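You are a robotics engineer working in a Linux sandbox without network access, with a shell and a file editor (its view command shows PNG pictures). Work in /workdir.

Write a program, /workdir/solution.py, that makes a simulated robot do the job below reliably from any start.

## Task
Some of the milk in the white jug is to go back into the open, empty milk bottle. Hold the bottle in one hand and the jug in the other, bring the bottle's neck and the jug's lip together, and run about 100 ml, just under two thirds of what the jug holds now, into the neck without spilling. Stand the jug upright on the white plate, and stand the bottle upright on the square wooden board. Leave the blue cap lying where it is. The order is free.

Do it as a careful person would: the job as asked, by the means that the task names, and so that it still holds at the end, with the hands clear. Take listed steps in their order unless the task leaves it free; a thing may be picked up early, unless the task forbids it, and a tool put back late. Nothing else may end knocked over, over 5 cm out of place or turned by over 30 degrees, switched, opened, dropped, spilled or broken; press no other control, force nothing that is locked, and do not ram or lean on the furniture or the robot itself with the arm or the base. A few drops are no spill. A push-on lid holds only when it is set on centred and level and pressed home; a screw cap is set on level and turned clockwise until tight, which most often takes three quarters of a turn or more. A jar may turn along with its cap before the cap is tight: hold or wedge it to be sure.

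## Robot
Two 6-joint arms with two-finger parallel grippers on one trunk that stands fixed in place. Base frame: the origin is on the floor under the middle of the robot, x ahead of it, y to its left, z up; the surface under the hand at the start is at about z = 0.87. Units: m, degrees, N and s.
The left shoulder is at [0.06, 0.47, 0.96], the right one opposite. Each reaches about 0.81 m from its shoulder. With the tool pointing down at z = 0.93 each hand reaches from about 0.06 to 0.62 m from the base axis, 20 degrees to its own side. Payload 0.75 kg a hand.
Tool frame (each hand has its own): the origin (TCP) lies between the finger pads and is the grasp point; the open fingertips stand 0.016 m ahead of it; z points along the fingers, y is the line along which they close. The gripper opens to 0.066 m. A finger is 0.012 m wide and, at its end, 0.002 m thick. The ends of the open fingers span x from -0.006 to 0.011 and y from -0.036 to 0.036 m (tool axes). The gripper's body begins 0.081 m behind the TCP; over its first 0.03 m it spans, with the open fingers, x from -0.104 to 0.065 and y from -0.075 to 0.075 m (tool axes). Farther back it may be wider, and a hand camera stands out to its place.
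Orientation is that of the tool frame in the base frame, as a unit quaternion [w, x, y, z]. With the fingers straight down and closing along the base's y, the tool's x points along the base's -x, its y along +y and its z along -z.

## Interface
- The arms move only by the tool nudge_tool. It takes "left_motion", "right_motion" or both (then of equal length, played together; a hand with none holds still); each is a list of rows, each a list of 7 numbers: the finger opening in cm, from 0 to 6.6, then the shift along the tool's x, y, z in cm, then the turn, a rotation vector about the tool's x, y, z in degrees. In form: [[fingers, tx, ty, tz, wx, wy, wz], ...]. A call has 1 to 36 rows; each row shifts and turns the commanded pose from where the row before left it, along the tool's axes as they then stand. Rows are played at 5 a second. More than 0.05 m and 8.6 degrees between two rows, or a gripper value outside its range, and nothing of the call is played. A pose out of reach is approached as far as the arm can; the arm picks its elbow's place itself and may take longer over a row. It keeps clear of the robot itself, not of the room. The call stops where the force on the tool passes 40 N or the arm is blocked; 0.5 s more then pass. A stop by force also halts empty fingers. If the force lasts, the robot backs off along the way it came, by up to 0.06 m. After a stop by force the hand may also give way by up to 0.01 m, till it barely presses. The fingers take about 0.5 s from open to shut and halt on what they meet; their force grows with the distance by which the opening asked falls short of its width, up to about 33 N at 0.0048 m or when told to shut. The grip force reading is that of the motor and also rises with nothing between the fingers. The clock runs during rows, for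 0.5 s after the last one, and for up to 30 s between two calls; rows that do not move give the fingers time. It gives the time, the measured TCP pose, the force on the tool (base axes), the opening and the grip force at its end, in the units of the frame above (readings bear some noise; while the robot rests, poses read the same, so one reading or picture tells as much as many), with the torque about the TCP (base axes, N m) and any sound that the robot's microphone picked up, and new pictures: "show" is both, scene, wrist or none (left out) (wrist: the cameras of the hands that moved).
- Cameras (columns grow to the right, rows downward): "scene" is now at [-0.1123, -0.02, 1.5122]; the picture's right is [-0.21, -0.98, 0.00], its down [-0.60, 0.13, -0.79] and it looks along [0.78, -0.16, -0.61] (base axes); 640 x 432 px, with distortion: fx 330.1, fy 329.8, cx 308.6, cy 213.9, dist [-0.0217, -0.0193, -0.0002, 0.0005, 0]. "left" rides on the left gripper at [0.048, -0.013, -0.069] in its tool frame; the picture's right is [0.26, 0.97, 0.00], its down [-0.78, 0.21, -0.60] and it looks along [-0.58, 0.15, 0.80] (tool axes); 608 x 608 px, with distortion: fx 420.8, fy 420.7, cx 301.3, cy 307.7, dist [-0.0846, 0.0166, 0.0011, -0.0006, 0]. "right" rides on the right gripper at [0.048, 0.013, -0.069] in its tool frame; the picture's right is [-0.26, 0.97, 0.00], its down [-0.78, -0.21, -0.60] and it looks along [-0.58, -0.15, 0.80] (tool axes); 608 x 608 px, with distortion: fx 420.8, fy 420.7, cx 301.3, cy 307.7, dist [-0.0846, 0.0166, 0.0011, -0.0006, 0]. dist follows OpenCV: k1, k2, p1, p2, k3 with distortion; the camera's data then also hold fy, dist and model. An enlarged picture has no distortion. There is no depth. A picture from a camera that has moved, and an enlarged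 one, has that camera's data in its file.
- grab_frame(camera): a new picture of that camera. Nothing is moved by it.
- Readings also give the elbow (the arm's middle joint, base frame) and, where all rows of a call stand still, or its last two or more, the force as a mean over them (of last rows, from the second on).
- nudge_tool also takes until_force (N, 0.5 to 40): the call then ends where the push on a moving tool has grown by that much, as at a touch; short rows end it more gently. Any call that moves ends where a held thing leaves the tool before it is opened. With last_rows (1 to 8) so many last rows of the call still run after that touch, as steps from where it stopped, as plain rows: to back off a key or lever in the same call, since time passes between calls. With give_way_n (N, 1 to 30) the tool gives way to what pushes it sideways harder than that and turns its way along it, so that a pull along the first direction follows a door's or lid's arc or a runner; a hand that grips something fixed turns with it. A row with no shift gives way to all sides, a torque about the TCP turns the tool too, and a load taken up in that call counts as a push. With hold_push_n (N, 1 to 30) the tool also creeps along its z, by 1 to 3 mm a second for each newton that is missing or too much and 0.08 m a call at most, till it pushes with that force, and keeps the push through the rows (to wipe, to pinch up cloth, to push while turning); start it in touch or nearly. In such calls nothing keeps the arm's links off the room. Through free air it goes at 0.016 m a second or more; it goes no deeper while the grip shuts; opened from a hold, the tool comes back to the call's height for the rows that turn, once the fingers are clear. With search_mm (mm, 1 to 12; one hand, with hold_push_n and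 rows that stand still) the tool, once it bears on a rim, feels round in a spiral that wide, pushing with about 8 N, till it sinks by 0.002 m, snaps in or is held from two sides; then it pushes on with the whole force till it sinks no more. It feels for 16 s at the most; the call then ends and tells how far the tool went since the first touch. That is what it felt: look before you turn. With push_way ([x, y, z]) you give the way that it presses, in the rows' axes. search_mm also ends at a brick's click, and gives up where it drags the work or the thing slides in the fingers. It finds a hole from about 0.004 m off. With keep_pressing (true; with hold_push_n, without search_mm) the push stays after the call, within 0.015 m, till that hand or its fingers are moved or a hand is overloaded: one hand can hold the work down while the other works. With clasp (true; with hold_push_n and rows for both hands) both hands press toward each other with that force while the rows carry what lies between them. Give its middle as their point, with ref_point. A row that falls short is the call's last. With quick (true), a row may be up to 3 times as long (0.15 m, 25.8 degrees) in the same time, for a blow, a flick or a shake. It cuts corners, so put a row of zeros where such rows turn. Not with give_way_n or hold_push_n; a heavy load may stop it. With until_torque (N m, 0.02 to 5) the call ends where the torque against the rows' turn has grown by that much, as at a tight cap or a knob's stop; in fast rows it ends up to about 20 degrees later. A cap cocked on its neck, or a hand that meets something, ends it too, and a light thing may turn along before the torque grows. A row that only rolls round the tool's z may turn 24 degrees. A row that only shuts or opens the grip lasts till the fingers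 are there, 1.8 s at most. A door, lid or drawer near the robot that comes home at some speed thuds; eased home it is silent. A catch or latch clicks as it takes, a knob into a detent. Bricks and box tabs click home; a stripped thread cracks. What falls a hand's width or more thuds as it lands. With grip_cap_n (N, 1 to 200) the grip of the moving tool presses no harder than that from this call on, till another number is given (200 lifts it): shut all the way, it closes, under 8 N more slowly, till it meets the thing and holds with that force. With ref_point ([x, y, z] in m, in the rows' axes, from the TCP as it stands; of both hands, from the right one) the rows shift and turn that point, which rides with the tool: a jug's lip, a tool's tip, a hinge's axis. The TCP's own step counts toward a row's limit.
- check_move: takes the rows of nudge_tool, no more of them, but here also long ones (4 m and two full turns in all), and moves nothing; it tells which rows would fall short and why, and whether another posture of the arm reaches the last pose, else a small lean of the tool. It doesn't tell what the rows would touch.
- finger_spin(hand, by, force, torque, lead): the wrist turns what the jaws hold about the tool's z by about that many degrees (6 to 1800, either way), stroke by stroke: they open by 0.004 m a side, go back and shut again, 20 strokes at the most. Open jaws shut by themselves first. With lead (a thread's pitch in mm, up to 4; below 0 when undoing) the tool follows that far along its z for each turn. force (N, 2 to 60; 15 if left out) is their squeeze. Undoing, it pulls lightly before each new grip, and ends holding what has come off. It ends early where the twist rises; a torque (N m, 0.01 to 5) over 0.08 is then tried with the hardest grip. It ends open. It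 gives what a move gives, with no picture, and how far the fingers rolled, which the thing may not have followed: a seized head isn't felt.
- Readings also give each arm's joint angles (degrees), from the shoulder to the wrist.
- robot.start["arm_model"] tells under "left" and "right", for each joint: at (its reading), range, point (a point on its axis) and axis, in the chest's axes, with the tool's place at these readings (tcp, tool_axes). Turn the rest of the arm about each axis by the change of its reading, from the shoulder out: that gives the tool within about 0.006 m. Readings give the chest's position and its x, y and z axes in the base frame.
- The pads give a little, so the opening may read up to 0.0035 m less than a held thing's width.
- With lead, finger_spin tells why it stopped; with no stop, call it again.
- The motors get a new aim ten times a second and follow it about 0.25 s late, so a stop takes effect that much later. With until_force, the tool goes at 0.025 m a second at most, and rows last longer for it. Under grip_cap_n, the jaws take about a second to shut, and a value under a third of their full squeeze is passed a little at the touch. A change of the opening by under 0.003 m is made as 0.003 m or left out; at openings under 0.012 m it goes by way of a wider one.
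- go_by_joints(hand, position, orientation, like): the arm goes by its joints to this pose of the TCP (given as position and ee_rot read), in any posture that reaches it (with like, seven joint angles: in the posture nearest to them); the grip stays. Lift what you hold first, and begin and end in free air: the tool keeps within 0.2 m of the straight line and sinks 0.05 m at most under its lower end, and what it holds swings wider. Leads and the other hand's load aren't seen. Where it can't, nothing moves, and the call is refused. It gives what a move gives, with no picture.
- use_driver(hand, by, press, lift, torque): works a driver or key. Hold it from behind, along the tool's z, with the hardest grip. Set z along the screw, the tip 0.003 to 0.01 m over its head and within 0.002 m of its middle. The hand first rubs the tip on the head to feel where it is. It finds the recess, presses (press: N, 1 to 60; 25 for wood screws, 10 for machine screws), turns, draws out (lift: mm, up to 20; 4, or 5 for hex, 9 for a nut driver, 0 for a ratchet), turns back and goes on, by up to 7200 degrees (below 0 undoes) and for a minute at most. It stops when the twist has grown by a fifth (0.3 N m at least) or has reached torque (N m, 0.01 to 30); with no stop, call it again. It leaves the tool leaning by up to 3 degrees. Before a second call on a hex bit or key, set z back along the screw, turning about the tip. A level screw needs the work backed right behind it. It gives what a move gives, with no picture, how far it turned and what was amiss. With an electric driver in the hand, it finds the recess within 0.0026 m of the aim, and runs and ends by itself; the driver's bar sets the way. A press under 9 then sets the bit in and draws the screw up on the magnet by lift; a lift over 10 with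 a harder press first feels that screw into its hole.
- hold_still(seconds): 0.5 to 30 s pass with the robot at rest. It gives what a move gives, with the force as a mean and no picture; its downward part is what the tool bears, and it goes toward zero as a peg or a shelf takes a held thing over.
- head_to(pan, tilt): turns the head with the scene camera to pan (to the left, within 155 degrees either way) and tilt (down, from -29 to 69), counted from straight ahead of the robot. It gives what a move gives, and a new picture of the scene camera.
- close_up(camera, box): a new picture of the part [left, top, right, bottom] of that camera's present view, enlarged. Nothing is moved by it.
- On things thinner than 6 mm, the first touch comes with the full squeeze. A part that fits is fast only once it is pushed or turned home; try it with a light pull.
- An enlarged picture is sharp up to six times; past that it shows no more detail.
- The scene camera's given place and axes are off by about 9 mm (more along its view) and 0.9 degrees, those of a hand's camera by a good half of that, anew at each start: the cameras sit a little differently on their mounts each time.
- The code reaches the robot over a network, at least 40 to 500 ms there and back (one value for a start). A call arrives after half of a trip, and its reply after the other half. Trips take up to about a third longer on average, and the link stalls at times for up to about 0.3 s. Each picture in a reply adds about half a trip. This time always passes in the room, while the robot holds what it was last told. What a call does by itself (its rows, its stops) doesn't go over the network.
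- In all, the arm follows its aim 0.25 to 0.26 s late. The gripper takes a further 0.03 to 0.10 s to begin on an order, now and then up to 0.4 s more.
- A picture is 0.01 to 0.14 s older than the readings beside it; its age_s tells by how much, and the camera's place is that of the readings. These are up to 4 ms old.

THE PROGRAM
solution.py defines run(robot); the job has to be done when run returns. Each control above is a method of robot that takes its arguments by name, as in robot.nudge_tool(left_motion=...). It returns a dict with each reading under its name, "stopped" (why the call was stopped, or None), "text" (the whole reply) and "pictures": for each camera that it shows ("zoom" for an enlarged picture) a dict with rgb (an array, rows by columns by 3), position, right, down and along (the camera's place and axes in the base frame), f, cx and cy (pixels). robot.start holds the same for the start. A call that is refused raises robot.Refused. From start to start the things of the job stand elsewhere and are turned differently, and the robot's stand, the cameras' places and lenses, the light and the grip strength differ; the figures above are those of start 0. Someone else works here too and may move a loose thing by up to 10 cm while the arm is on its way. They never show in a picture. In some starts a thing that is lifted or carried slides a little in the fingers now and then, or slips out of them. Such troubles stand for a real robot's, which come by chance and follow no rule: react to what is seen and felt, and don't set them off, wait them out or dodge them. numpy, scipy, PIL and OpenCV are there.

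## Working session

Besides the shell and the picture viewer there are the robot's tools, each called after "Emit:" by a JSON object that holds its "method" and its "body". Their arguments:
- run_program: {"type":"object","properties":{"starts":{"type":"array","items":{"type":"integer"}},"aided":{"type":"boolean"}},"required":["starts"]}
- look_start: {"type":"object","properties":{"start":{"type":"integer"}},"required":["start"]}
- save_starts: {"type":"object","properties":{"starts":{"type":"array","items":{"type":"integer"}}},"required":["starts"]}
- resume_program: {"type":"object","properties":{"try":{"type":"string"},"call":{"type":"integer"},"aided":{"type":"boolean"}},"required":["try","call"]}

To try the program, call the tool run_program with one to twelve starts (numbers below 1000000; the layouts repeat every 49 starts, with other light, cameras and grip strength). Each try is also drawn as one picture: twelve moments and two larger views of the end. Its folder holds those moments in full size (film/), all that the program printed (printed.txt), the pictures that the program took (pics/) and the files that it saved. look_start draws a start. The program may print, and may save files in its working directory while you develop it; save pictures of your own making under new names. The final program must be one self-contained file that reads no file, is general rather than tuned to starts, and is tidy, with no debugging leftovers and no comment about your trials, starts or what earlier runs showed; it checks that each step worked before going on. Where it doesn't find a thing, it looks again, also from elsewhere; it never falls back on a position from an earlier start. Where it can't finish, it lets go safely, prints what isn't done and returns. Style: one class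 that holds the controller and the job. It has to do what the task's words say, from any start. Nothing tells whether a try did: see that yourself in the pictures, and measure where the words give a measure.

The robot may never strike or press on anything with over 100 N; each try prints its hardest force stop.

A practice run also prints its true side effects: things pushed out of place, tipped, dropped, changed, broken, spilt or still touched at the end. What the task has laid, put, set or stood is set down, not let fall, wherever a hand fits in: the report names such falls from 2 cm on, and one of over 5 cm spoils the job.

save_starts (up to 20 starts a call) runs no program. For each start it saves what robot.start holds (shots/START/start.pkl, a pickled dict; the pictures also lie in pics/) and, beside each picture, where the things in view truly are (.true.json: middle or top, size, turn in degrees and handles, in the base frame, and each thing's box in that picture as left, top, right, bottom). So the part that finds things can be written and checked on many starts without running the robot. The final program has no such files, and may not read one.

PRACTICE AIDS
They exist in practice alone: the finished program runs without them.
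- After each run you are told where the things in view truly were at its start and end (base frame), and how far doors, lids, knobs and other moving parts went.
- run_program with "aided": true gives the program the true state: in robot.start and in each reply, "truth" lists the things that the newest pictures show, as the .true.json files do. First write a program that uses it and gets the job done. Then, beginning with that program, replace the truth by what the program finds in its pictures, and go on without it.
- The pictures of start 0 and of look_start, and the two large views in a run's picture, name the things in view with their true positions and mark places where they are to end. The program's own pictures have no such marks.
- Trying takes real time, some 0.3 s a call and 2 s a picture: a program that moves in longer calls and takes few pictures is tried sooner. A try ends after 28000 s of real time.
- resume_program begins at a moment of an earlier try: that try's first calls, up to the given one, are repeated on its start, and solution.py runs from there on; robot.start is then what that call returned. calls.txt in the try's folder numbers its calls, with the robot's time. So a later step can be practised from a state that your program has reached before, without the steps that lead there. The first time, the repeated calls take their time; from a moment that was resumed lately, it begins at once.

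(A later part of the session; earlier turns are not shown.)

View /workdir/dev/v.png

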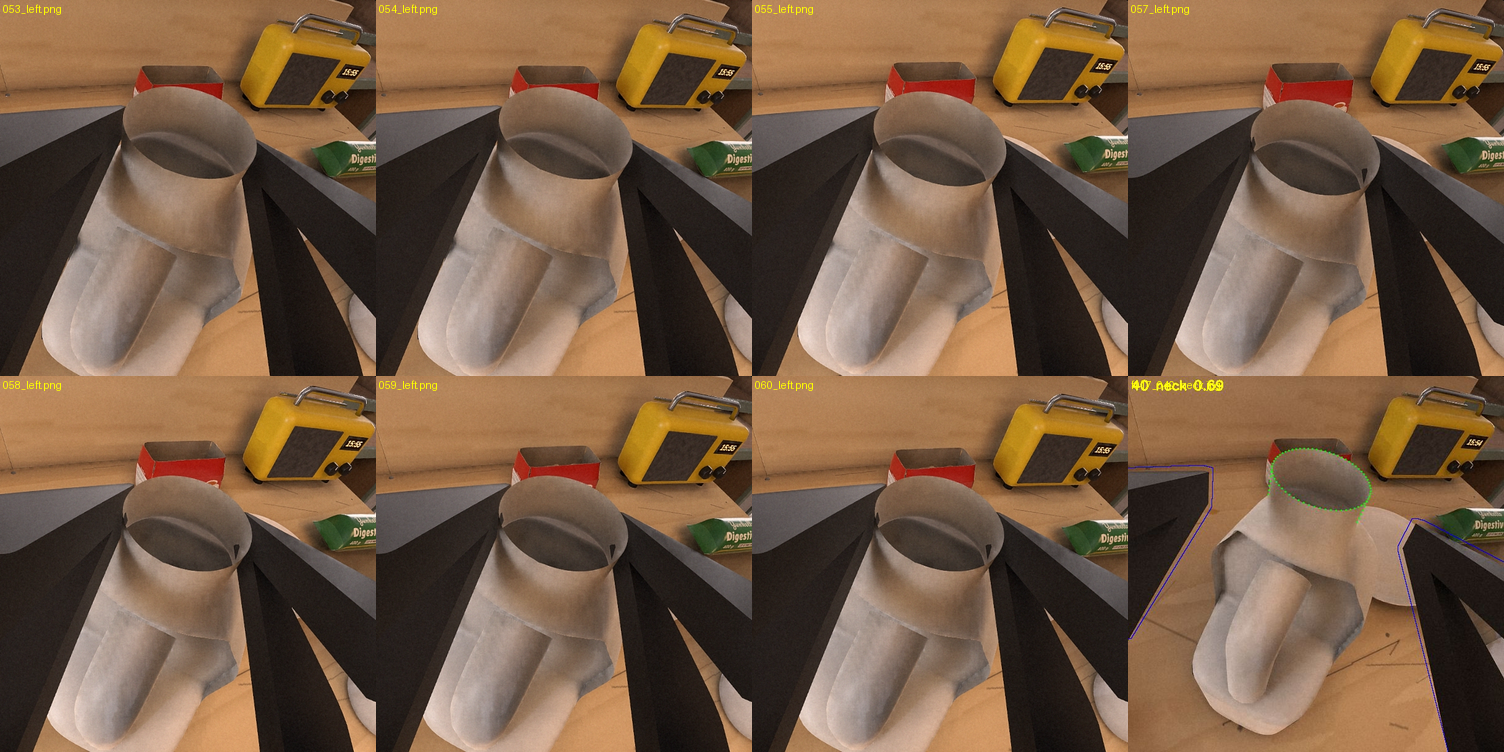

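```bash
cd /workdir; ls; wc -l job.py; sed -n 1,420p job.py
```

```text
__pycache__
core.py
dev
job.py
lib.py
pics
runs
shots
solution.py
start0
vis.py
1084 job.py
"""Pours 100 ml from the jug into the milk bottle, then stands the bottle on the board and the jug on the plate."""
import cv2
import numpy as np
from scipy.ndimage import gaussian_filter1d, maximum_filter1d, median_filter

UP = np.array([0.0, 0.0, 1.0])
HANDS = ("left", "right")
JOINTS = [0, 1, 3, 4, 5, 6]            # the readings hold one joint that never turns
DEAD_BAND = np.array([0.15, 0.95, 0.3, 0.15, 0.3, 0.2])   # degrees by which friction holds each joint back

TABLE = 0.87
JUG_RADIUS, JUG_HEIGHT = 0.05, 0.13
JUG_HANDLE = np.array([(0.048, -0.0241), (0.068, -0.0229), (0.076, -0.0271), (0.08, -0.0351),
                       (0.08, -0.0824), (0.077, -0.0899), (0.071, -0.0952), (0.048, -0.1036)])
JUG_DEPTH, JUG_BORE, JUG_FLOOR = 0.126, 0.047, 0.045      # inside: depth, radius at the rim and at the floor
BAR_RADIUS = 0.0054
NECK_RADIUS, BOTTLE_HEIGHT = 0.018, 0.24
PLATE_RADIUS, PLATE_HEIGHT, PLATE_FLOOR = 0.099, 0.019, 0.009
BOARD_SIDE, BOARD_HEIGHT = 0.16, 0.018
HEIGHT = dict(jug=JUG_HEIGHT, bottle=BOTTLE_HEIGHT, plate=PLATE_HEIGHT, board=BOARD_HEIGHT)
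HAND_FOR = dict(jug="right", plate="right", bottle="left", board="left")
FOUND = 0.42                           # the least score at which an outline counts as seen

AMOUNT = 100.0                         # ml
LIP = np.array([-0.0485, 0, 0])        # in the jug's frame, opposite the handle
LOOP = np.array([0.08, 0, -0.05])      # where the fingers close on the handle
HANDLE_YAW = -57                       # the handle's best direction, counted from the right arm's line
POUR_PLACE = np.array([0.39, -0.10, 1.14])                # of the bottle's mouth, with the jug facing the head
POUR_YAW = 172
JUG_WAITS = np.array([0.42, -0.33, 1.06])


def unit(v):
    v = np.asarray(v, float)
    return v / np.maximum(np.linalg.norm(v, axis=-1, keepdims=True), 1e-12)


def matrix(rotvec):
    return cv2.Rodrigues(np.asarray(rotvec, float))[0]


def rotvec(R):
    return cv2.Rodrigues(R)[0].ravel()


def turn(axis, degrees):
    return matrix(unit(axis) * np.radians(degrees))


def heading(yaw):
    return np.array([np.cos(np.radians(yaw)), np.sin(np.radians(yaw)), 0.0])


def yaw_of(v):
    return np.degrees(np.arctan2(v[1], v[0]))


def wrap(degrees):
    return (degrees + 180) % 360 - 180


def tilt_of(R):
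    return np.degrees(np.arccos(np.clip(R[2, 2], -1, 1)))


def leaning(axis):
    """The shortest turn that takes the vertical to this axis."""
    return turn(np.cross(UP, axis), np.degrees(np.arccos(np.clip(axis[2], -1, 1))))


def tool(yaw, pitch, roll=0):
    """Fingers toward yaw and pitched down; the camera is beneath them at roll 0, on top at 180."""
    z = heading(yaw) * np.cos(np.radians(pitch)) - UP * np.sin(np.radians(pitch))
    y = heading(yaw + 90)
    return np.column_stack([np.cross(y, z), y, z]) @ turn(UP, roll)


def arc(radius, z, angles):
    """Points and tangents of a level circle."""
    c, s = np.cos(angles), np.sin(angles)
    return np.c_[radius * c, radius * s, z + 0 * c], np.c_[-s, c, 0 * c]


def line(a, b, count):
    a, b = np.asarray(a, float), np.asarray(b, float)
    return np.linspace(a, b, count), np.tile(unit(b - a), (count, 1))


def joined(parts):
    return np.vstack([p for p, _ in parts]), np.vstack([t for _, t in parts])


class MilkPourer:
    def __init__(self, robot):
        start = robot.start
        self.robot, self.state = robot, start
        self.arm = {hand: self.read_arm_model(start, hand) for hand in HANDS}
        self.opening = {hand: 6.6 for hand in HANDS}
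        self.mount = {hand: self.calibrate_camera(hand, start["pictures"][hand]) for hand in HANDS}
        self.head, self.scene = None, None                  # the head camera's correction and its newest view
        self.hold, self.origin = {}, {}                     # for each hand: its thing's pose in it, and where that stood
        self.left_offset = np.zeros(3)                      # from the head camera's measure to the left arm's
        self.skew = np.eye(3)                               # from the left hand's axes as read to the true ones
        self.full = None
        self.to_do = ["pour the milk", "stand the bottle on the board", "stand the jug on the plate"]

    # -------------------------------------------------------------------- the job

    def run(self):
        steps = dict(zip(self.to_do, (self.pour, self.stand_bottle, self.stand_jug)))
        for _ in range(9):
            try:
                self.recover()
                while self.to_do:
                    steps[self.to_do[0]]()
                    del self.to_do[0]
                print("The job is done.")
                return
            except (RuntimeError, self.robot.Refused) as trouble:
                print("Trouble:", trouble)
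        self.give_up()

    def recover(self):
        """Bring a held jug upright and aside, and the empty hands out of the way."""
        for hand in list(self.hold):
            if not self.gripping(hand):
                del self.hold[hand]
        if "right" in self.hold:
            self.jug_aside()
        for hand in HANDS:
            if hand not in self.hold:
                self.withdraw(hand)

    def give_up(self):
        for hand in HANDS:
            try:
                if hand == "left" and "right" in self.hold:
                    self.jug_aside()
                if hand in self.hold:
                    p, R = self.origin[hand]
                    self.carry(hand, p + 0.03 * UP, R)
                    self.carry(hand, p, R, step=0.008)
                self.withdraw(hand)
            except (RuntimeError, self.robot.Refused) as trouble:
                print("Trouble:", trouble)
        print("Not done:", "; ".join(self.to_do))

    def gripping(self, hand):
        low, high = dict(left=(0.028, 0.043), right=(0.006, 0.016))[hand]
        return low < self.state[hand + "_width"] < high

    def held(self, hand):
        (p, R), (at, axes) = self.pose(hand), self.hold[hand]
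        return p + R @ at, R @ axes

    def note(self, hand, p, R):
        """Keep this as the present pose of the thing in the hand."""
        at, axes = self.pose(hand)
        self.hold[hand] = axes.T @ (p - at), axes.T @ R

    def hand_for(self, hand, p, R):
        at, axes = self.hold[hand]
        return p - R @ axes.T @ at, R @ axes.T

    def carry(self, hand, p, R, step=0.02, angle=5, **more):
        self.go(hand, *self.hand_for(hand, p, R), step=step, angle=angle, **more)
        if not self.gripping(hand):
            raise RuntimeError("the %s hand has lost its hold" % hand)

    def withdraw(self, hand):
        """Open the hand, draw it back and up, and bring it home."""
        home = self.arm[hand]["at"]
        self.hold.pop(hand, None)
        if np.abs(self.joints(hand) - home).max() < 4:
            return
        if self.opening[hand] < 3:
            self.grip(hand, 6.6 if hand == "left" else 3.2, grip_cap_n=200)
        p, R = self.pose(hand)
        for back, up, step in ((0.055, 0, 0.012), (0.065, max(1.17 - p[2], 0.03), 0.03)):
            path = self.straight(hand, self.exact_joints(hand), p - back * R[:, 2] + up * UP, R, step)
            if path and self.pose(hand)[0][2] < 1.17:
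                self.follow(hand, path)
        self.opening[hand] = 6.6
        self.swing(hand, home)

    # -------------------------------------------------------------------- the jug

    def take_jug(self):
        """Turn the jug till its handle suits the right arm, then put a finger through the loop and grip."""
        G = tool(90, 22)
        for _ in range(4):
            p, R = self.find("jug")
            if self.suits(p, R, 21):
                first = p + R @ (LOOP - 0.12 * G[:, 2] + [-0.05, 0, 0.055])
                self.swing("right", self.posture("right", first + 0.04 * UP, R @ G, [0, 0, 125, 80, 70, -120]))
                self.go("right", first, R @ G)
                p, R = self.sight_jug(self.look("right"), p, R, 46, 0.01, 3, self.pose("right")[0], 100)
                if self.suits(p, R, 29):
                    break
                self.withdraw("right")
            self.turn_jug(p, turn(UP, yaw_of(R[:, 0])))
        else:
            raise RuntimeError("the jug's handle will not come round")
        self.go("right", p + R @ (LOOP - 0.06 * G[:, 2] + [-0.012, 0, 0]), R @ G)
        p, R = self.sight("right", self.jug_outline, p, R, 0.005, 2, 1.5, 60)
        self.opening["right"] = 3.0
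        for back, within in ((0.035, 0.003), (-0.002, 0.002)):
            self.go("right", p + R @ (LOOP - 0.003 * G[:, 0] - back * G[:, 2]), R @ G, within, step=0.011)
        self.grip("right", 0, 5)
        if not self.gripping("right"):
            raise RuntimeError("the fingers have missed the jug's handle")
        p, R = self.sight("right", self.jug_outline, p, R, 0.004, 1.5, 2, 60, least=0.3)
        at, upright = self.pose("right")[0], leaning(R[:, 2]).T
        self.origin["right"] = at + upright @ (p - at), upright @ R
        self.note("right", *self.origin["right"])

    def suits(self, p, R, slack):
        return abs(wrap(yaw_of(R[:, 0]) - self.azimuth("right", p) - HANDLE_YAW)) < slack and self.range("right", p) < 0.52 + slack / 1000

    def turn_jug(self, p, R):
        """Pinch the jug's rim from above, and set the jug down within good reach with its handle turned."""
        azimuth, far = self.azimuth("right", p), self.range("right", p) > 0.49
        shift = self.free_place(p) - p
        side = next(azimuth + a for a in (-90, -130, -55) if abs(wrap(azimuth + a - yaw_of(R[:, 0]))) > 33)
        G = R.T @ tool(side + 90, 62 if far else 90)
        pinch = R.T @ heading(side) * (JUG_BORE + 0.0012) - 0.012 * UP
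        first = p + R @ (0.5 * pinch - 0.095 * G[:, 2] + 0.025 * G[:, 0])
        self.swing("right", self.posture("right", first, R @ G, [azimuth, 20, 70, 0, 90, azimuth - side - 90]))
        p, seen = self.sight_jug(self.look("right"), p, R, 40, 0.01, 3, self.pose("right")[0], 100)
        spin = wrap(yaw_of(R.T @ seen[:, 0]))
        R = seen @ turn(UP, -spin)
        if abs(wrap(yaw_of(pinch) - spin)) < 22:
            raise RuntimeError("the jug's handle is in the fingers' way")
        self.opening["right"] = 4.0
        self.go("right", p + R @ (pinch - 0.045 * G[:, 2]), R @ G, 0.003, step=0.02)
        p, R = self.sight("right", self.body_outline, p, R, 0.004, 1.5, 0, 60, least=0.35)
        self.go("right", p + R @ pinch, R @ G, 0.002, step=0.012)
        self.grip("right", 0, 5)
        if not 0.001 < self.state["right_width"] < 0.008:
            raise RuntimeError("the fingers have missed the jug's rim")
        at, axes = self.pose("right")
        middle = axes.T @ (p - at)
        wanted = wrap(self.azimuth("right", p + shift) + HANDLE_YAW - yaw_of(seen[:, 0]))
        for by in wanted * np.linspace(1, 0, 13):
            turned = turn(UP, by) @ axes
            end = p + shift - turned @ middle
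            poses = [(at + 0.025 * UP, axes), (at + shift + 0.025 * UP, axes), (end + 0.025 * UP, turned), (end - 0.001 * UP, turned)]
            if self.reaches("right", poses + [(end - 0.055 * turned[:, 2], turned)], self.joints("right"), middle):
                break
        try:
            for pose, step in zip(poses, (0.01, 0.015, 0.015, 0.007)):
                self.go("right", *pose, step=step, angle=6, about=middle)
        except RuntimeError:
            if self.state["right_width"] > 0.001:
                p, R = self.pose("right")
                self.go("right", np.r_[p[:2], at[2]], R, step=0.007)
            raise
        self.go("right", *poses[-1], 0.002)
        self.withdraw("right")

    def free_place(self, jug):
        """The place nearest to the jug where the right hand can turn it clear of the bottle, plate and cap."""
        bottle = self.held("left")[0] if "left" in self.hold else self.find("bottle")[0]
        view = self.scene
        plate = self.candidates(view, "plate")[0][0]
        bench = self.bench(TABLE + 0.01, 0.01)
        shade = self.sample(self.shade(view), self.project(view, bench))
        blue = bench[shade[:, 2] - shade[:, 0] > 0.9]
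        places = np.vstack([jug, self.bench(jug[2], 0.01)])
        cost = np.linalg.norm(places - jug, axis=1)
        for things, room in (([bottle], 0.23), ([plate], 0.17), (blue, 0.07)):
            gaps = np.linalg.norm((places[:, None] - np.reshape(things, (-1, 3)))[..., :2], axis=2)
            cost += 5 * np.maximum(room - gaps.min(1, initial=1), 0)
        cost += 5 * np.maximum(self.range("right", places) - 0.46, 0) + 5 * np.maximum(min(0.34, jug[0]) - places[:, 0], 0)
        return places[cost.argmin()]

    def watch_jug(self, shift=0.006, lean=2, outline=None):
        """Find the held jug with the head camera; gives the picture and the jug's pose in it."""
        p, R = self.held("right")
        p = p - self.left_offset
        view = self.zoom("scene", self.scene, p - (0.02 + 0.04 * R[2, 2]) * R[:, 2], 0.12 + 0.03 * R[2, 2])
        for wider in (1, 3):
            at, axes, score = self.fit(view, outline or self.jug_outline, p, R, wider * shift, wider * lean, 2 * wider,
                                       pivot=p + R @ LOOP, reach=50 * wider ** 0.7, tries=4 * wider, good=0.52)
            if score > FOUND:
                return view, at, axes
        raise RuntimeError("the held jug is not to be seen")

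    def track_jug(self, shift=0.006, lean=2):
        _, p, R = self.watch_jug(shift, lean)
        self.note("right", p + self.left_offset, R)

    def jug_aside(self):
        """Bring the held jug upright to where it waits, to the right of the bottle."""
        p, R = self.held("right")
        waiting = JUG_WAITS, turn(UP, POUR_YAW + 170)
        if tilt_of(R) > 25:
            self.bring_lip(-0.02, 0.035, min(tilt_of(R), 52), step=0.006, angle=2)
            self.bring_lip(-0.06, 0.06, 28, side=0.08, step=0.015, angle=3)
            self.carry("right", JUG_WAITS + [0.06, 0.03, 0.08], waiting[1], angle=3)
        elif p[2] < JUG_WAITS[2] - 0.01:
            self.carry("right", np.r_[p[:2], JUG_WAITS[2]], R, step=0.012)
        self.carry("right", *waiting, step=0.015)
        self.track_jug(0.012, 3)

    def stand_jug(self):
        if "right" not in self.hold:
            self.take_jug()
            self.jug_aside()
        plate, _ = self.find("plate")
        for _ in range(2):
            goal = plate + self.left_offset + (PLATE_FLOOR - PLATE_HEIGHT + JUG_HEIGHT) * UP
            turns = [turn(UP, self.azimuth("right", goal) + yaw) for yaw in (-55, -65, -75, -85, -95)]
            R = next((R for R in turns if self.reaches("right", [self.hand_for("right", goal + h * UP + ahead * unit(goal), R)
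                                                                 for h, ahead in ((0.04, 0), (0, 0.012))], self.joints("right"))), turns[-1])
            self.carry("right", goal + 0.035 * UP, R)
            self.track_jug(0.008, 2)
            before, (plate, _) = plate, self.find("plate", plate)
            if np.linalg.norm(plate - before) < 0.01:
                break
        else:
            raise RuntimeError("the plate does not stay where it is")
        self.carry("right", goal + 0.015 * UP, R, step=0.01, within=0.003)
        self.track_jug(0.003, 1)
        self.carry("right", goal - 0.001 * UP, R, step=0.005, within=0.002)
        self.withdraw("right")
        self.check_stands("jug", "plate", plate, PLATE_FLOOR)

    def check_stands(self, thing, base, near, height):
        middle, _ = self.find(base, near)
        p, R = self.find(thing, np.r_[middle[:2], TABLE + height + HEIGHT[thing]])
        print("The %s stands %.0f mm from the middle of the %s." % (thing, 1000 * np.hypot(*(p - middle)[:2]), base))
        if np.hypot(*(p - middle)[:2]) > 0.035:
            raise RuntimeError("the %s does not stand on the %s" % (thing, base))

    # ----------------------------------------------------------------- the bottle

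    def take_bottle(self):
        """Grip the bottle by its neck, from the side and with the camera on top."""
        seen, _ = self.find("bottle")
        azimuth = self.azimuth("left", seen)
        for yaw, pitch in ((20, 15), (45, 15), (8, 12), (0, 4)):
            G = tool(azimuth + yaw, pitch, 180)
            first = seen + 0.08 * UP - 0.11 * G[:, 2]
            q, short = self.inverse("left", first, G, [-azimuth, 0, 110, -60, 30, -110])
            if short < 0.002 and self.reaches("left", [(seen - back * G[:, 2], G) for back in (0.07, -0.002)], q):
                break
        self.swing("left", q)
        p, R = self.sight("left", self.neck_outline, seen, np.eye(3), 0.012, 3, 0, 100, least=0.5)
        R = np.eye(3)
        for back, shift, lean, reach in ((0.07, 0.006, 3, 80), (0.035, 0.003, 1.5, 40)):
            self.go("left", p - 0.008 * UP - back * R @ G[:, 2], R @ G, 0.004)
            p, R = self.sight("left", self.neck_outline, p, R, shift, lean, 0, reach, least=0.45)
            R = leaning(R[:, 2])
        self.go("left", p - 0.008 * R[:, 2] - R @ G @ [0.003, 0, 0.006], R @ G, 0.002, step=0.012)
        self.grip("left", 0, 6, grip_cap_n=15)
        if not self.gripping("left"):
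            raise RuntimeError("the fingers have missed the bottle's neck")
        p, _ = self.sight("left", self.neck_outline, p, R, 0.003, 1.5, 0, 40, least=0.35)
        at, axes = self.pose("left")
        skew = axes.T @ R.T @ axes
        self.mount["left"] = skew @ self.mount["left"][0], skew @ self.mount["left"][1]
        p = at + R.T @ (p - at)
        self.origin["left"] = p, np.eye(3)
        self.note("left", p, np.eye(3))
        self.left_offset = p - seen

    def track_neck(self, view):
        p, R = self.held("left")
        for shift, lean, reach, tries in ((0.001, 1, 15, 1), (0.004, 3, 70, 6)):
            at, axes, score = self.fit(view, self.neck_outline, p, R, shift, lean, reach=reach, tries=tries, good=0.5)
            if score > FOUND:
                self.note("left", at, axes)
                return

    def bottle_to(self, p, yaws, **pace):
        """Carry the upright bottle's mouth there, with the hand turned from its arm's line by the first yaw that reaches."""
        axes = self.hold["left"][1].T
        for yaw in yaws:
            R = turn(UP, self.azimuth("left", p) + yaw - yaw_of(axes[:, 2]))
            at, G = self.hand_for("left", p, R)
            if self.reaches("left", [(at, G), (at - 0.06 * G[:, 2], G)], self.joints("left")):
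                break
        self.carry("left", p, R, **pace)

    def lift_bottle(self):
        p, R = self.held("left")
        if p[2] < POUR_PLACE[2] - 0.01:
            self.carry("left", np.r_[p[:2], POUR_PLACE[2]] - 0.015 * heading(self.azimuth("left", p)), R, step=0.01)

    def stand_bottle(self):
        if "left" not in self.hold:
            self.take_bottle()
        self.lift_bottle()
        board, _ = self.find("board")
        for _ in range(2):
            goal = board + self.left_offset + BOTTLE_HEIGHT * UP
            p, R = self.held("left")
            self.carry("left", np.r_[p[:2], goal[2] + 0.018], R)
            self.bottle_to(goal + 0.018 * UP, (20, 40, 60, 0))
            before, (board, _) = board, self.find("board", board)
            if np.linalg.norm(board - before) < 0.01:
                break
        else:
            raise RuntimeError("the board does not stay where it is")
        self.track_neck(self.look("left"))
        self.carry("left", goal - 0.001 * UP, self.held("left")[1], step=0.005, within=0.002)
        self.withdraw("left")
        self.check_stands("bottle", "board", board, BOARD_HEIGHT)

    # ------------------------------------------------------------------- pouring

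    def pour(self):
        if "right" not in self.hold:
            self.take_jug()
        if "left" not in self.hold:
            self.take_bottle()
        self.jug_aside()
        self.lift_bottle()
        self.bottle_to(POUR_PLACE, (20, 10), within=0.004)
```

```bash
cd /workdir; sed -n 420,800p job.py
```

```text
        self.bottle_to(POUR_PLACE, (20, 10), within=0.004)
        self.grip("left", 0, 1)
        self.track_neck(self.look("left"))
        self.carry("right", JUG_WAITS + [0.06, 0.03, 0.08], turn(UP, POUR_YAW + 180))
        self.bring_lip(-0.06, 0.06, 28, side=0.08, step=0.02, angle=3)
        self.bring_lip(-0.04, 0.045, 43, step=0.015, angle=2)
        self.track_jug(0.008, 3)
        left = self.gauge()
        self.full = self.full or left
        extra = 0.0
        for _ in range(3):
            if self.full - left > AMOUNT - 9:
                break
            rest = max(self.full - AMOUNT, 0)
            self.run_out(self.brim_tilt(left + 15), self.brim_tilt(rest) + extra)
            left = self.gauge()
            extra += self.brim_tilt(rest) - self.brim_tilt(left)
        print("Poured %.0f of %.0f ml." % (self.full - left, self.full))
        if self.full - left < AMOUNT - 15:
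            raise RuntimeError("too little milk has run out")
        self.jug_aside()

    def bring_lip(self, ahead, above, tilt, side=0.0, **pace):
        """Tilt the jug about its lip while that goes to a place counted from the middle of the bottle's mouth."""
        R = turn(heading(POUR_YAW + 90), tilt) @ turn(UP, POUR_YAW + 180)
        lip = self.held("left")[0] + ahead * heading(POUR_YAW) + side * heading(POUR_YAW + 90) + above * UP
        at, axes = self.hold["right"]
        self.carry("right", lip - R @ LIP, R, about=at + axes @ LIP, **pace)

    def lip_over_neck(self, tilt, spare=0.0, **pace):
        """The lip just past the mouth's middle, as low as the jug's wall allows over the neck's edge."""
        self.bring_lip(0.0015, 0.006 + spare + (NECK_RADIUS + 0.002) / np.tan(np.radians(tilt)), tilt, **pace)

    @staticmethod
    def lowest(p, R):
        return p + unit(R[:, 2] * R[2, 2] - UP) * -LIP[0]

    def track_lip(self, widths):
        """Find the neck and the lip with the left hand's camera, searching ever wider; tells whether the lip was seen."""
        view = self.look("left")
        if not self.gripping("left"):
            raise RuntimeError("the left hand has lost its hold")
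        self.track_neck(view)
        p, R = self.held("right")
        lip = self.lowest(p, R)
        for shift in widths:
            at, axes, score = self.fit(view, self.jug_outline, p, R, shift, 1 + 200 * shift, pivot=lip,
                                       reach=10 + 14000 * shift, tries=int(1 + 1500 * shift), good=0.5)
            if score > FOUND:
                self.note("right", p + self.lowest(at, axes) - lip, R)
                return True
        return False

    def track_tilt(self):
        """Take the jug's tilt from the head camera, and leave its lip where the left hand's camera saw it."""
        lip = self.lowest(*self.held("right"))
        _, p, R = self.watch_jug(0.004, 1)
        self.note("right", p + lip - self.lowest(p, R), R)

    def run_out(self, first, last):
        """Tilt the jug over the neck, degree by degree, and bring it back when the milk has stopped running."""
        for short, spare, widths in ((8, 0.006, (0.005,)), (5, 0.002, (0.003, 0.006)), (2, 0, (0.002, 0.005))):
            self.lip_over_neck(first - short, spare, step=0.005, angle=1.5)
            seen = self.track_lip(widths)
        if not seen:
            raise RuntimeError("the jug's lip is not to be seen")
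        tilts = np.linspace(first - 1, last, int(np.ceil(last - first)) + 2)
        for k, tilt in enumerate(tilts):
            if (len(tilts) - k) % 4 == 2:
                self.track_tilt()
            self.lip_over_neck(tilt, angle=0.5)
            if not self.track_lip((0.001, 0.004)):
                self.track_tilt()
        self.call("hold_still", seconds=3)
        self.lip_over_neck(last - 4, 0.001, angle=2)
        self.call("hold_still", seconds=1)
        self.lip_over_neck(60, 0.008, step=0.005, angle=2)

    def gauge(self):
        """The ml in the jug, from where the milk's edge crosses its floor while it faces the head."""
        readings = []
        for tilt in (55, 53, 56, 54):
            self.bring_lip(-0.015, 0.032, tilt, step=0.008, angle=1.5)
            self.call("hold_still", seconds=0.6)
            view, p, R = self.watch_jug(0.004, 1.5, self.tilted_outline)
            self.note("right", p + self.left_offset, R)
            edge, sharpness = self.milk_edge(view, p, R)
            if sharpness > 0.012:
                readings.append(self.volume(edge, tilt_of(R)))
            if len(readings) > 1 and abs(readings[-1] - readings[-2]) < 8:
                return np.mean(readings[-2:])
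        raise RuntimeError("the milk's edge is not to be seen")

    def brim_tilt(self, volume):
        """The tilt at which the jug just keeps this much; the milk stands a little over the lip."""
        tilts = np.arange(89.0, 45, -0.5)
        edges = JUG_DEPTH / np.tan(np.radians(tilts)) - JUG_BORE + 0.0013 / np.sin(np.radians(tilts))
        return np.interp(volume, [self.volume(edge, tilt) for edge, tilt in zip(edges, tilts)], tilts)

    @staticmethod
    def volume(edge, tilt):
        """The ml in the jug at this tilt when the milk's edge crosses the floor that far above its middle."""
        height = (np.arange(200) + 0.5) / 200
        radius = JUG_FLOOR + (JUG_BORE - JUG_FLOOR) * height
        s = np.clip((edge - height * JUG_DEPTH / np.tan(np.radians(tilt))) / radius, -1, 1)
        return 1e6 * JUG_DEPTH * np.mean(radius ** 2 * (np.arccos(-s) + s * np.sqrt(1 - s * s)))

    def milk_edge(self, view, p, R):
        """Where the milk's edge crosses the floor of the tilted jug, and how sharp it is."""
        slope = unit(R[2] * [1, 1, 0])
        offsets, best = np.arange(-0.034, 0.034, 0.0002), (0.0, 0.0)
        for skew in np.arange(-4, 4.1, 1):
            side = turn(UP, 90 + skew) @ slope
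            grid = offsets[:, None, None] * slope + np.linspace(-0.024, 0.024, 49)[:, None] * side - JUG_DEPTH * UP
            shades = self.sample(view["log"], self.project(view, p + grid @ R.T)).mean((1, 2))
            fall = -gaussian_filter1d(shades, 2, order=1, mode="nearest")
            fall -= median_filter(fall, 41, mode="nearest")
            best = max(best, (fall.max(), offsets[fall.argmax()]))
        return best[1], best[0]

    # -------------------------------------------------------------------- finding

    def find(self, thing, near=None):
        """The pose of a thing that stands on the bench: where it is expected, else anywhere, else from other viewpoints."""
        hand = HAND_FOR[thing]
        for camera, pan in (("scene", 0), ("scene", 14), ("scene", -14), (hand, 0)):
            view = self.look_around(pan)
            if camera != "scene":
                if hand in self.hold:
                    break
                view = self.survey(hand)
            for p, R in self.candidates(view, thing, near):
                low, half = dict(jug=(0.06, 0.14), bottle=(0.01, 0.1), plate=(0, 0.15), board=(0.01, 0.17))[thing]
                close = self.zoom(camera, view, p - low * UP, half)
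                rough = self.head is None or camera != "scene"
                p, R, score = self.fit(close, self.outline(thing), p, R, 0.02 if rough else 0.005, 1 if rough or thing == "jug" else 0.5,
                                       4 * (thing == "board"), reach=40, tries=3, good=0.55)
                if score < dict(jug=FOUND, bottle=0.5, plate=FOUND, board=0.33)[thing]:
                    continue
                if thing == "jug":
                    R = R @ turn(UP, yaw_of(R.T @ (p - view["eye"])))
                    p, R = self.sight_jug(close, p, R, 180, 0.003, 0.5, p, 10)
                    if self.head is None and camera == "scene":
                        p, R = self.level_head(p, R)
                self.look_around(0, again=False)
                return p, turn(UP, yaw_of(R[:, 0]))
        raise RuntimeError("the %s is not to be seen" % thing)

    def look_around(self, pan, again=True):
        """A picture from the head camera, turned to the bench."""
        if np.abs(np.subtract(self.state["head pan, tilt"], (pan, 41))).max() > 1.5:
            reply = self.call("head_to", pan=pan, tilt=41)
        elif again:
            reply = self.call("grab_frame", camera="scene")
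        else:
            return self.scene
        view = self.view(reply["pictures"]["scene"])
        shift, axes = self.head or (np.zeros(3), np.eye(3))
        self.scene = dict(view, eye=view["eye"] + view["axes"] @ shift, axes=view["axes"] @ axes)
        return self.scene

    def survey(self, hand):
        """A picture of the bench from a raised hand."""
        side = 1 if hand == "left" else -1
        self.swing(hand, self.posture(hand, np.array([0.3, 0.24 * side, 1.18]), tool(-45 * side, 100), self.arm[hand]["at"]))
        return self.look(hand)

    def level_head(self, p, R):
        """Correct the head camera so that the jug, seen at this pose, stands upright on the bench."""
        eye, axes, upright = self.scene["eye"], self.scene["axes"], leaning(R[:, 2]).T
        ray = upright @ (p - eye)
        shift = ray * (TABLE + JUG_HEIGHT - eye[2] - ray[2]) / ray[2]
        self.head = axes.T @ shift, axes.T @ upright @ axes
        self.scene.update(eye=eye + shift, axes=upright @ axes)
        return eye + shift + ray, upright @ R

    def sight(self, hand, outline, p, R, shift, lean, spin, reach, least=FOUND - 0.03):
        """A thing's pose as the hand's camera sees it."""
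        p, R, score = self.fit(self.look(hand), outline, p, R, shift, lean, spin, self.pose(hand)[0], reach, 8, 0.55)
        if score < least:
            raise RuntimeError("the %s hand's camera does not see what it expects" % hand)
        return p, R

    def sight_jug(self, view, p, R, span, shift, lean, pivot, reach):
        """The jug's pose, its handle being sought within `span` degrees; one that does not show is behind the jug."""
        p, R, score = self.fit(view, self.body_outline, p, R, shift, lean, 0, pivot, reach, 8, 0.52)
        if score < FOUND - 0.03:
            raise RuntimeError("the jug is not where it is expected")
        yaws, merits = np.arange(-span, span + 1, 2), []
        tensor = self.edge_tensor(view, p)
        for yaw in yaws:
            Q = R @ turn(UP, yaw)
            P, T = self.handle_outline(Q.T @ (view["eye"] - p))
            merit, seen = self.edge_merit(view, tensor, p + P @ Q.T, T @ Q.T) if len(P) else (np.zeros(0), False)
            merits.append(((merit - 0.35) * seen).sum() - 2 * np.any(seen) - abs(yaw) / 200)
        R = R @ turn(UP, yaws[np.argmax(merits)])
        return self.fit(view, self.jug_outline, p, R, 0.002, 1, 1.5, reach=12)[:2]

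    def outline(self, thing):
        return dict(jug=self.body_outline, bottle=self.neck_outline, plate=self.plate_outline, board=self.board_outline)[thing]

    @staticmethod
    def bench(z, pitch):
        return np.stack(np.meshgrid(np.arange(0.26, 0.8, pitch), np.arange(-0.52, 0.58, pitch), [z]), -1).reshape(-1, 3)

    def in_sight(self, view, pixels):
        seen = ((pixels > 2) & (pixels < np.array(view["log"].shape[1::-1]) - 3)).all(-1)
        return seen & (self.sample(view["hidden"], pixels) == 0) if "hidden" in view else seen

    def shade(self, view):
        """The picture's colours, as logarithms, against those of the bench's wood."""
        bench = self.bench(TABLE, 0.015)
        pixels = self.project(view, bench[(np.abs(bench - [0.5, 0, TABLE]) < [0.2, 0.35, 1]).all(1)])
        wood = np.median(self.sample(view["log"], pixels)[self.in_sight(view, pixels)], axis=0)
        return cv2.GaussianBlur(view["log"], (0, 0), 1) - wood

    def colour_share(self, view, thing, places):
        """How much of the thing, were it at each of these places, would have its colour."""
        shade = self.shade(view)
        pale, light = shade[..., 2] - shade[..., 0], shade[..., 1]
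        if thing == "board":
            match = np.clip(-pale / 0.08, 0, 1) * (pale > -0.45) * (np.abs(light) < 0.6)
        else:
            match = np.clip(pale / 0.1 - 0.8, 0, 1) * (light > -0.8)
        rings = dict(jug=[(0.04, 0), (0.035, -0.05), (0.035, -0.11)],
                     bottle=[(0.01, -0.01), (0.03, -0.06), (0.038, -0.12), (0.038, -0.21)],
                     plate=[(0.085, 0), (0.06, 0), (0.03, 0)], board=[(0.07, 0), (0.04, 0)])[thing]
        body = joined([arc(radius, z, np.arange(10) * np.pi / 5) for radius, z in rings])[0]
        pixels = self.project(view, places[:, None] + body)
        return (self.sample(match.astype(np.float32), pixels) * self.in_sight(view, pixels)).mean(1)

    @staticmethod
    def edge_tensor(view, near):
        """The products of the picture's gradients, at a blur that suits things near this point."""
        blur = max(1.0, 0.0016 * view["f"] / np.linalg.norm(near - view["eye"]))
        smooth = cv2.GaussianBlur(view["log"], (0, 0), 0.7 * blur)
        gy, gx = (blur * np.gradient(smooth, axis=k) for k in (0, 1))
        return cv2.GaussianBlur(np.dstack([(gx * gx).sum(2), (gx * gy).sum(2), (gy * gy).sum(2)]), (0, 0), 0.5 * blur)

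    def edge_merit(self, view, tensor, P, T):
        """How well each point of an outline lies on an edge that runs its way, and whether it can be seen."""
        uv = self.project(view, P)
        tx, ty = np.moveaxis(unit(self.project(view, P + 1e-4 * T) - uv), -1, 0)
        xx, xy, yy = np.moveaxis(self.sample(tensor, uv), -1, 0)
        along = np.maximum(xx * tx * tx + 2 * xy * tx * ty + yy * ty * ty, 0)
        strength = np.maximum(np.sqrt(np.maximum(xx + yy - along, 0)) - 2 * np.sqrt(along), 0)
        seen = self.in_sight(view, uv)
        return seen * strength / (strength + 0.02), seen

    def candidates(self, view, thing, near=None):
        """The likeliest poses of a standing thing: the best one close to `near`, then the best three on the bench."""
        found = []
        if near is not None:
            around = np.stack(np.meshgrid(*[np.arange(-0.024, 0.025, 0.003)] * 2, [0]), -1).reshape(-1, 3)
            found += self.best_poses(view, thing, near + around, np.ones(len(around)), 1)
        places = self.bench(TABLE + HEIGHT[thing], 0.004)
        share = self.colour_share(view, thing, places)
        keep = np.argsort(-share)[:2500]
        return found + self.best_poses(view, thing, places[keep], share[keep] ** 2, 3)

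    def best_poses(self, view, thing, places, weights, count):
        toward = view["eye"] - places
        if thing == "board":
            turns, eye = np.arange(0, 90, 5)[:, None] + np.zeros(len(places)), UP
        else:
            turns, eye = yaw_of(toward.T)[None], np.array([np.hypot(*toward[:, :2].T).mean(), 0, toward[0, 2]])
        P, T = (part[::2] for part in self.outline(thing)(eye))
        tensor, scores, found = self.edge_tensor(view, places[0]), [], []
        for yaws in turns:
            spin = np.array([turn(UP, -yaw) for yaw in yaws])
            scores.append(weights * self.edge_merit(view, tensor, places[:, None] + P @ spin, T @ spin)[0].mean(1))
        best, scores = np.argmax(scores, 0), np.max(scores, 0)
        for _ in range(count):
            k = scores.argmax()
            found.append((places[k], turn(UP, turns[best[k], k])))
            scores[np.linalg.norm(places - places[k], axis=1) < 0.025] = 0
        return found

    # ---------------------------------------------------------------- kinematics

    def read_arm_model(self, start, hand):
        model = start["arm_model"][hand]
        origin, axes = np.array(start["chest position"]), np.array(start["chest axes"])
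        return dict(at=np.array(model["at"])[JOINTS], range=np.array(model["range"])[JOINTS],
                    axis=unit(np.array(model["axis"])[JOINTS] @ axes),
                    point=origin + np.array(model["point"])[JOINTS] @ axes,
                    tcp=origin + np.array(model["tcp"]) @ axes,
                    axes=matrix(rotvec(np.array(model["tool_axes"]).dot(axes).T @ tool(0, 90).T)) @ tool(0, 90),
                    aim=self.joints(hand), sag=np.zeros(6), band=DEAD_BAND.copy(), way=np.zeros(6))

    def joints(self, hand):
        return np.array(self.state[hand + "_joint angles"])[JOINTS]

    def pose(self, hand):
        w, *v = unit(self.state[hand + "_ee_rot"])
        return np.array(self.state[hand + "_position"]), matrix(2 * np.arctan2(np.linalg.norm(v), w) * unit(v))

    def forward(self, hand, q):
        """The tool's place and axes at these joint angles, and the Jacobian there."""
        arm, R, t, axes, points = self.arm[hand], np.eye(3), np.zeros(3), [], []
        for axis, point, angle in zip(arm["axis"], arm["point"], np.radians(q - arm["at"])):
            axes.append(R @ axis)
            points.append(R @ point + t)
            Q = matrix(axis * angle)
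            R, t = R @ Q, t + R @ (point - Q @ point)
        p, axes = R @ arm["tcp"] + t, np.array(axes)
        return p, R @ arm["axes"], np.vstack([np.cross(axes, p - np.array(points)).T, axes.T])

    def inverse(self, hand, p, R, q):
        """Joint angles near q for this pose, and how far (m) they fall short of it."""
        low, high = self.arm[hand]["range"].T + [[4], [-4]]
        low[2] = 20                                         # the elbow stays bent
        weight = np.array([1, 1, 1, 0.2, 0.2, 0.2])
        q = np.array(q, float)
        for _ in range(40):
            at, axes, J = self.forward(hand, q)
            error, J = weight * np.r_[p - at, rotvec(R @ axes.T)], weight[:, None] * J
            if np.linalg.norm(error) < 1e-4:
                break
            step = np.degrees(np.linalg.solve(J.T @ J + 1e-4 * np.eye(6), J.T @ error))
            q = np.clip(q + step * min(1, 20 / np.abs(step).max()), low, high)
        return q, np.linalg.norm(error)

    def posture(self, hand, p, R, near):
        q, short = self.inverse(hand, p, R, near)
        if short > 0.004:
            raise RuntimeError("the %s hand cannot reach %s" % (hand, np.round(p, 2)))
        return q

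    def reaches(self, hand, poses, q, about=(0, 0, 0)):
        for p, R in poses:
            path = self.straight(hand, q, p, R, 0.06, 15, about)
            if path is None:
                return False
            q = path[-1]
        return True

    def azimuth(self, hand, p):
        return yaw_of(p - self.arm[hand]["point"][0])

    def range(self, hand, p):
        return np.linalg.norm((p - self.arm[hand]["point"][0])[..., :2], axis=-1)

    # -------------------------------------------------------------------- motion

    def call(self, control, **arguments):
        reply = getattr(self.robot, control)(**arguments)
        if "left_position" in reply:
            self.state = reply
        return reply

    def play(self, hand, aims, **options):
        """Command these joint angles one after the other; tells why the arm stopped, if it did."""
        arm, rows = self.arm[hand], []
        p, R, _ = self.forward(hand, arm["aim"])
        for aim in aims:
            p1, R1, _ = self.forward(hand, aim)
            step = np.r_[100 * R.T @ (p1 - p), np.degrees(rotvec(R.T @ R1))]
            parts = int(max(np.linalg.norm(step[:3]) / 4.8, np.linalg.norm(step[3:]) / 8.4)) + 1
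            for k in range(parts):
                shift = matrix(np.radians(step[3:]) * k / parts).T @ step[:3]
                rows.append([self.opening[hand], *map(float, np.r_[shift, step[3:]] / parts)])
            p, R = p1, R1
        arm["aim"] = aims[-1]
        for first in range(0, len(rows), 36):
            reply = self.call("nudge_tool", **{hand + "_motion": rows[first:first + 36]}, **options)
            if reply["stopped"]:
                arm.update(aim=self.joints(hand), way=np.zeros(6))
                return reply["stopped"]
        return None

    def follow(self, hand, path, learn=True):
        """Drive through joint angles, leading each joint by what its friction and its load take away."""
        arm, start = self.arm[hand], self.exact_joints(hand)
        anchor, way, aims = start, np.zeros(6), []
        for q in path:
            moves = np.abs(q - anchor) > 0.07
            way, anchor = np.where(moves, np.sign(q - anchor), way), np.where(moves, q, anchor)
            aims.append(q + arm["sag"] + arm["band"] * way)
        stopped = self.play(hand, aims)
        if learn and not stopped:
```

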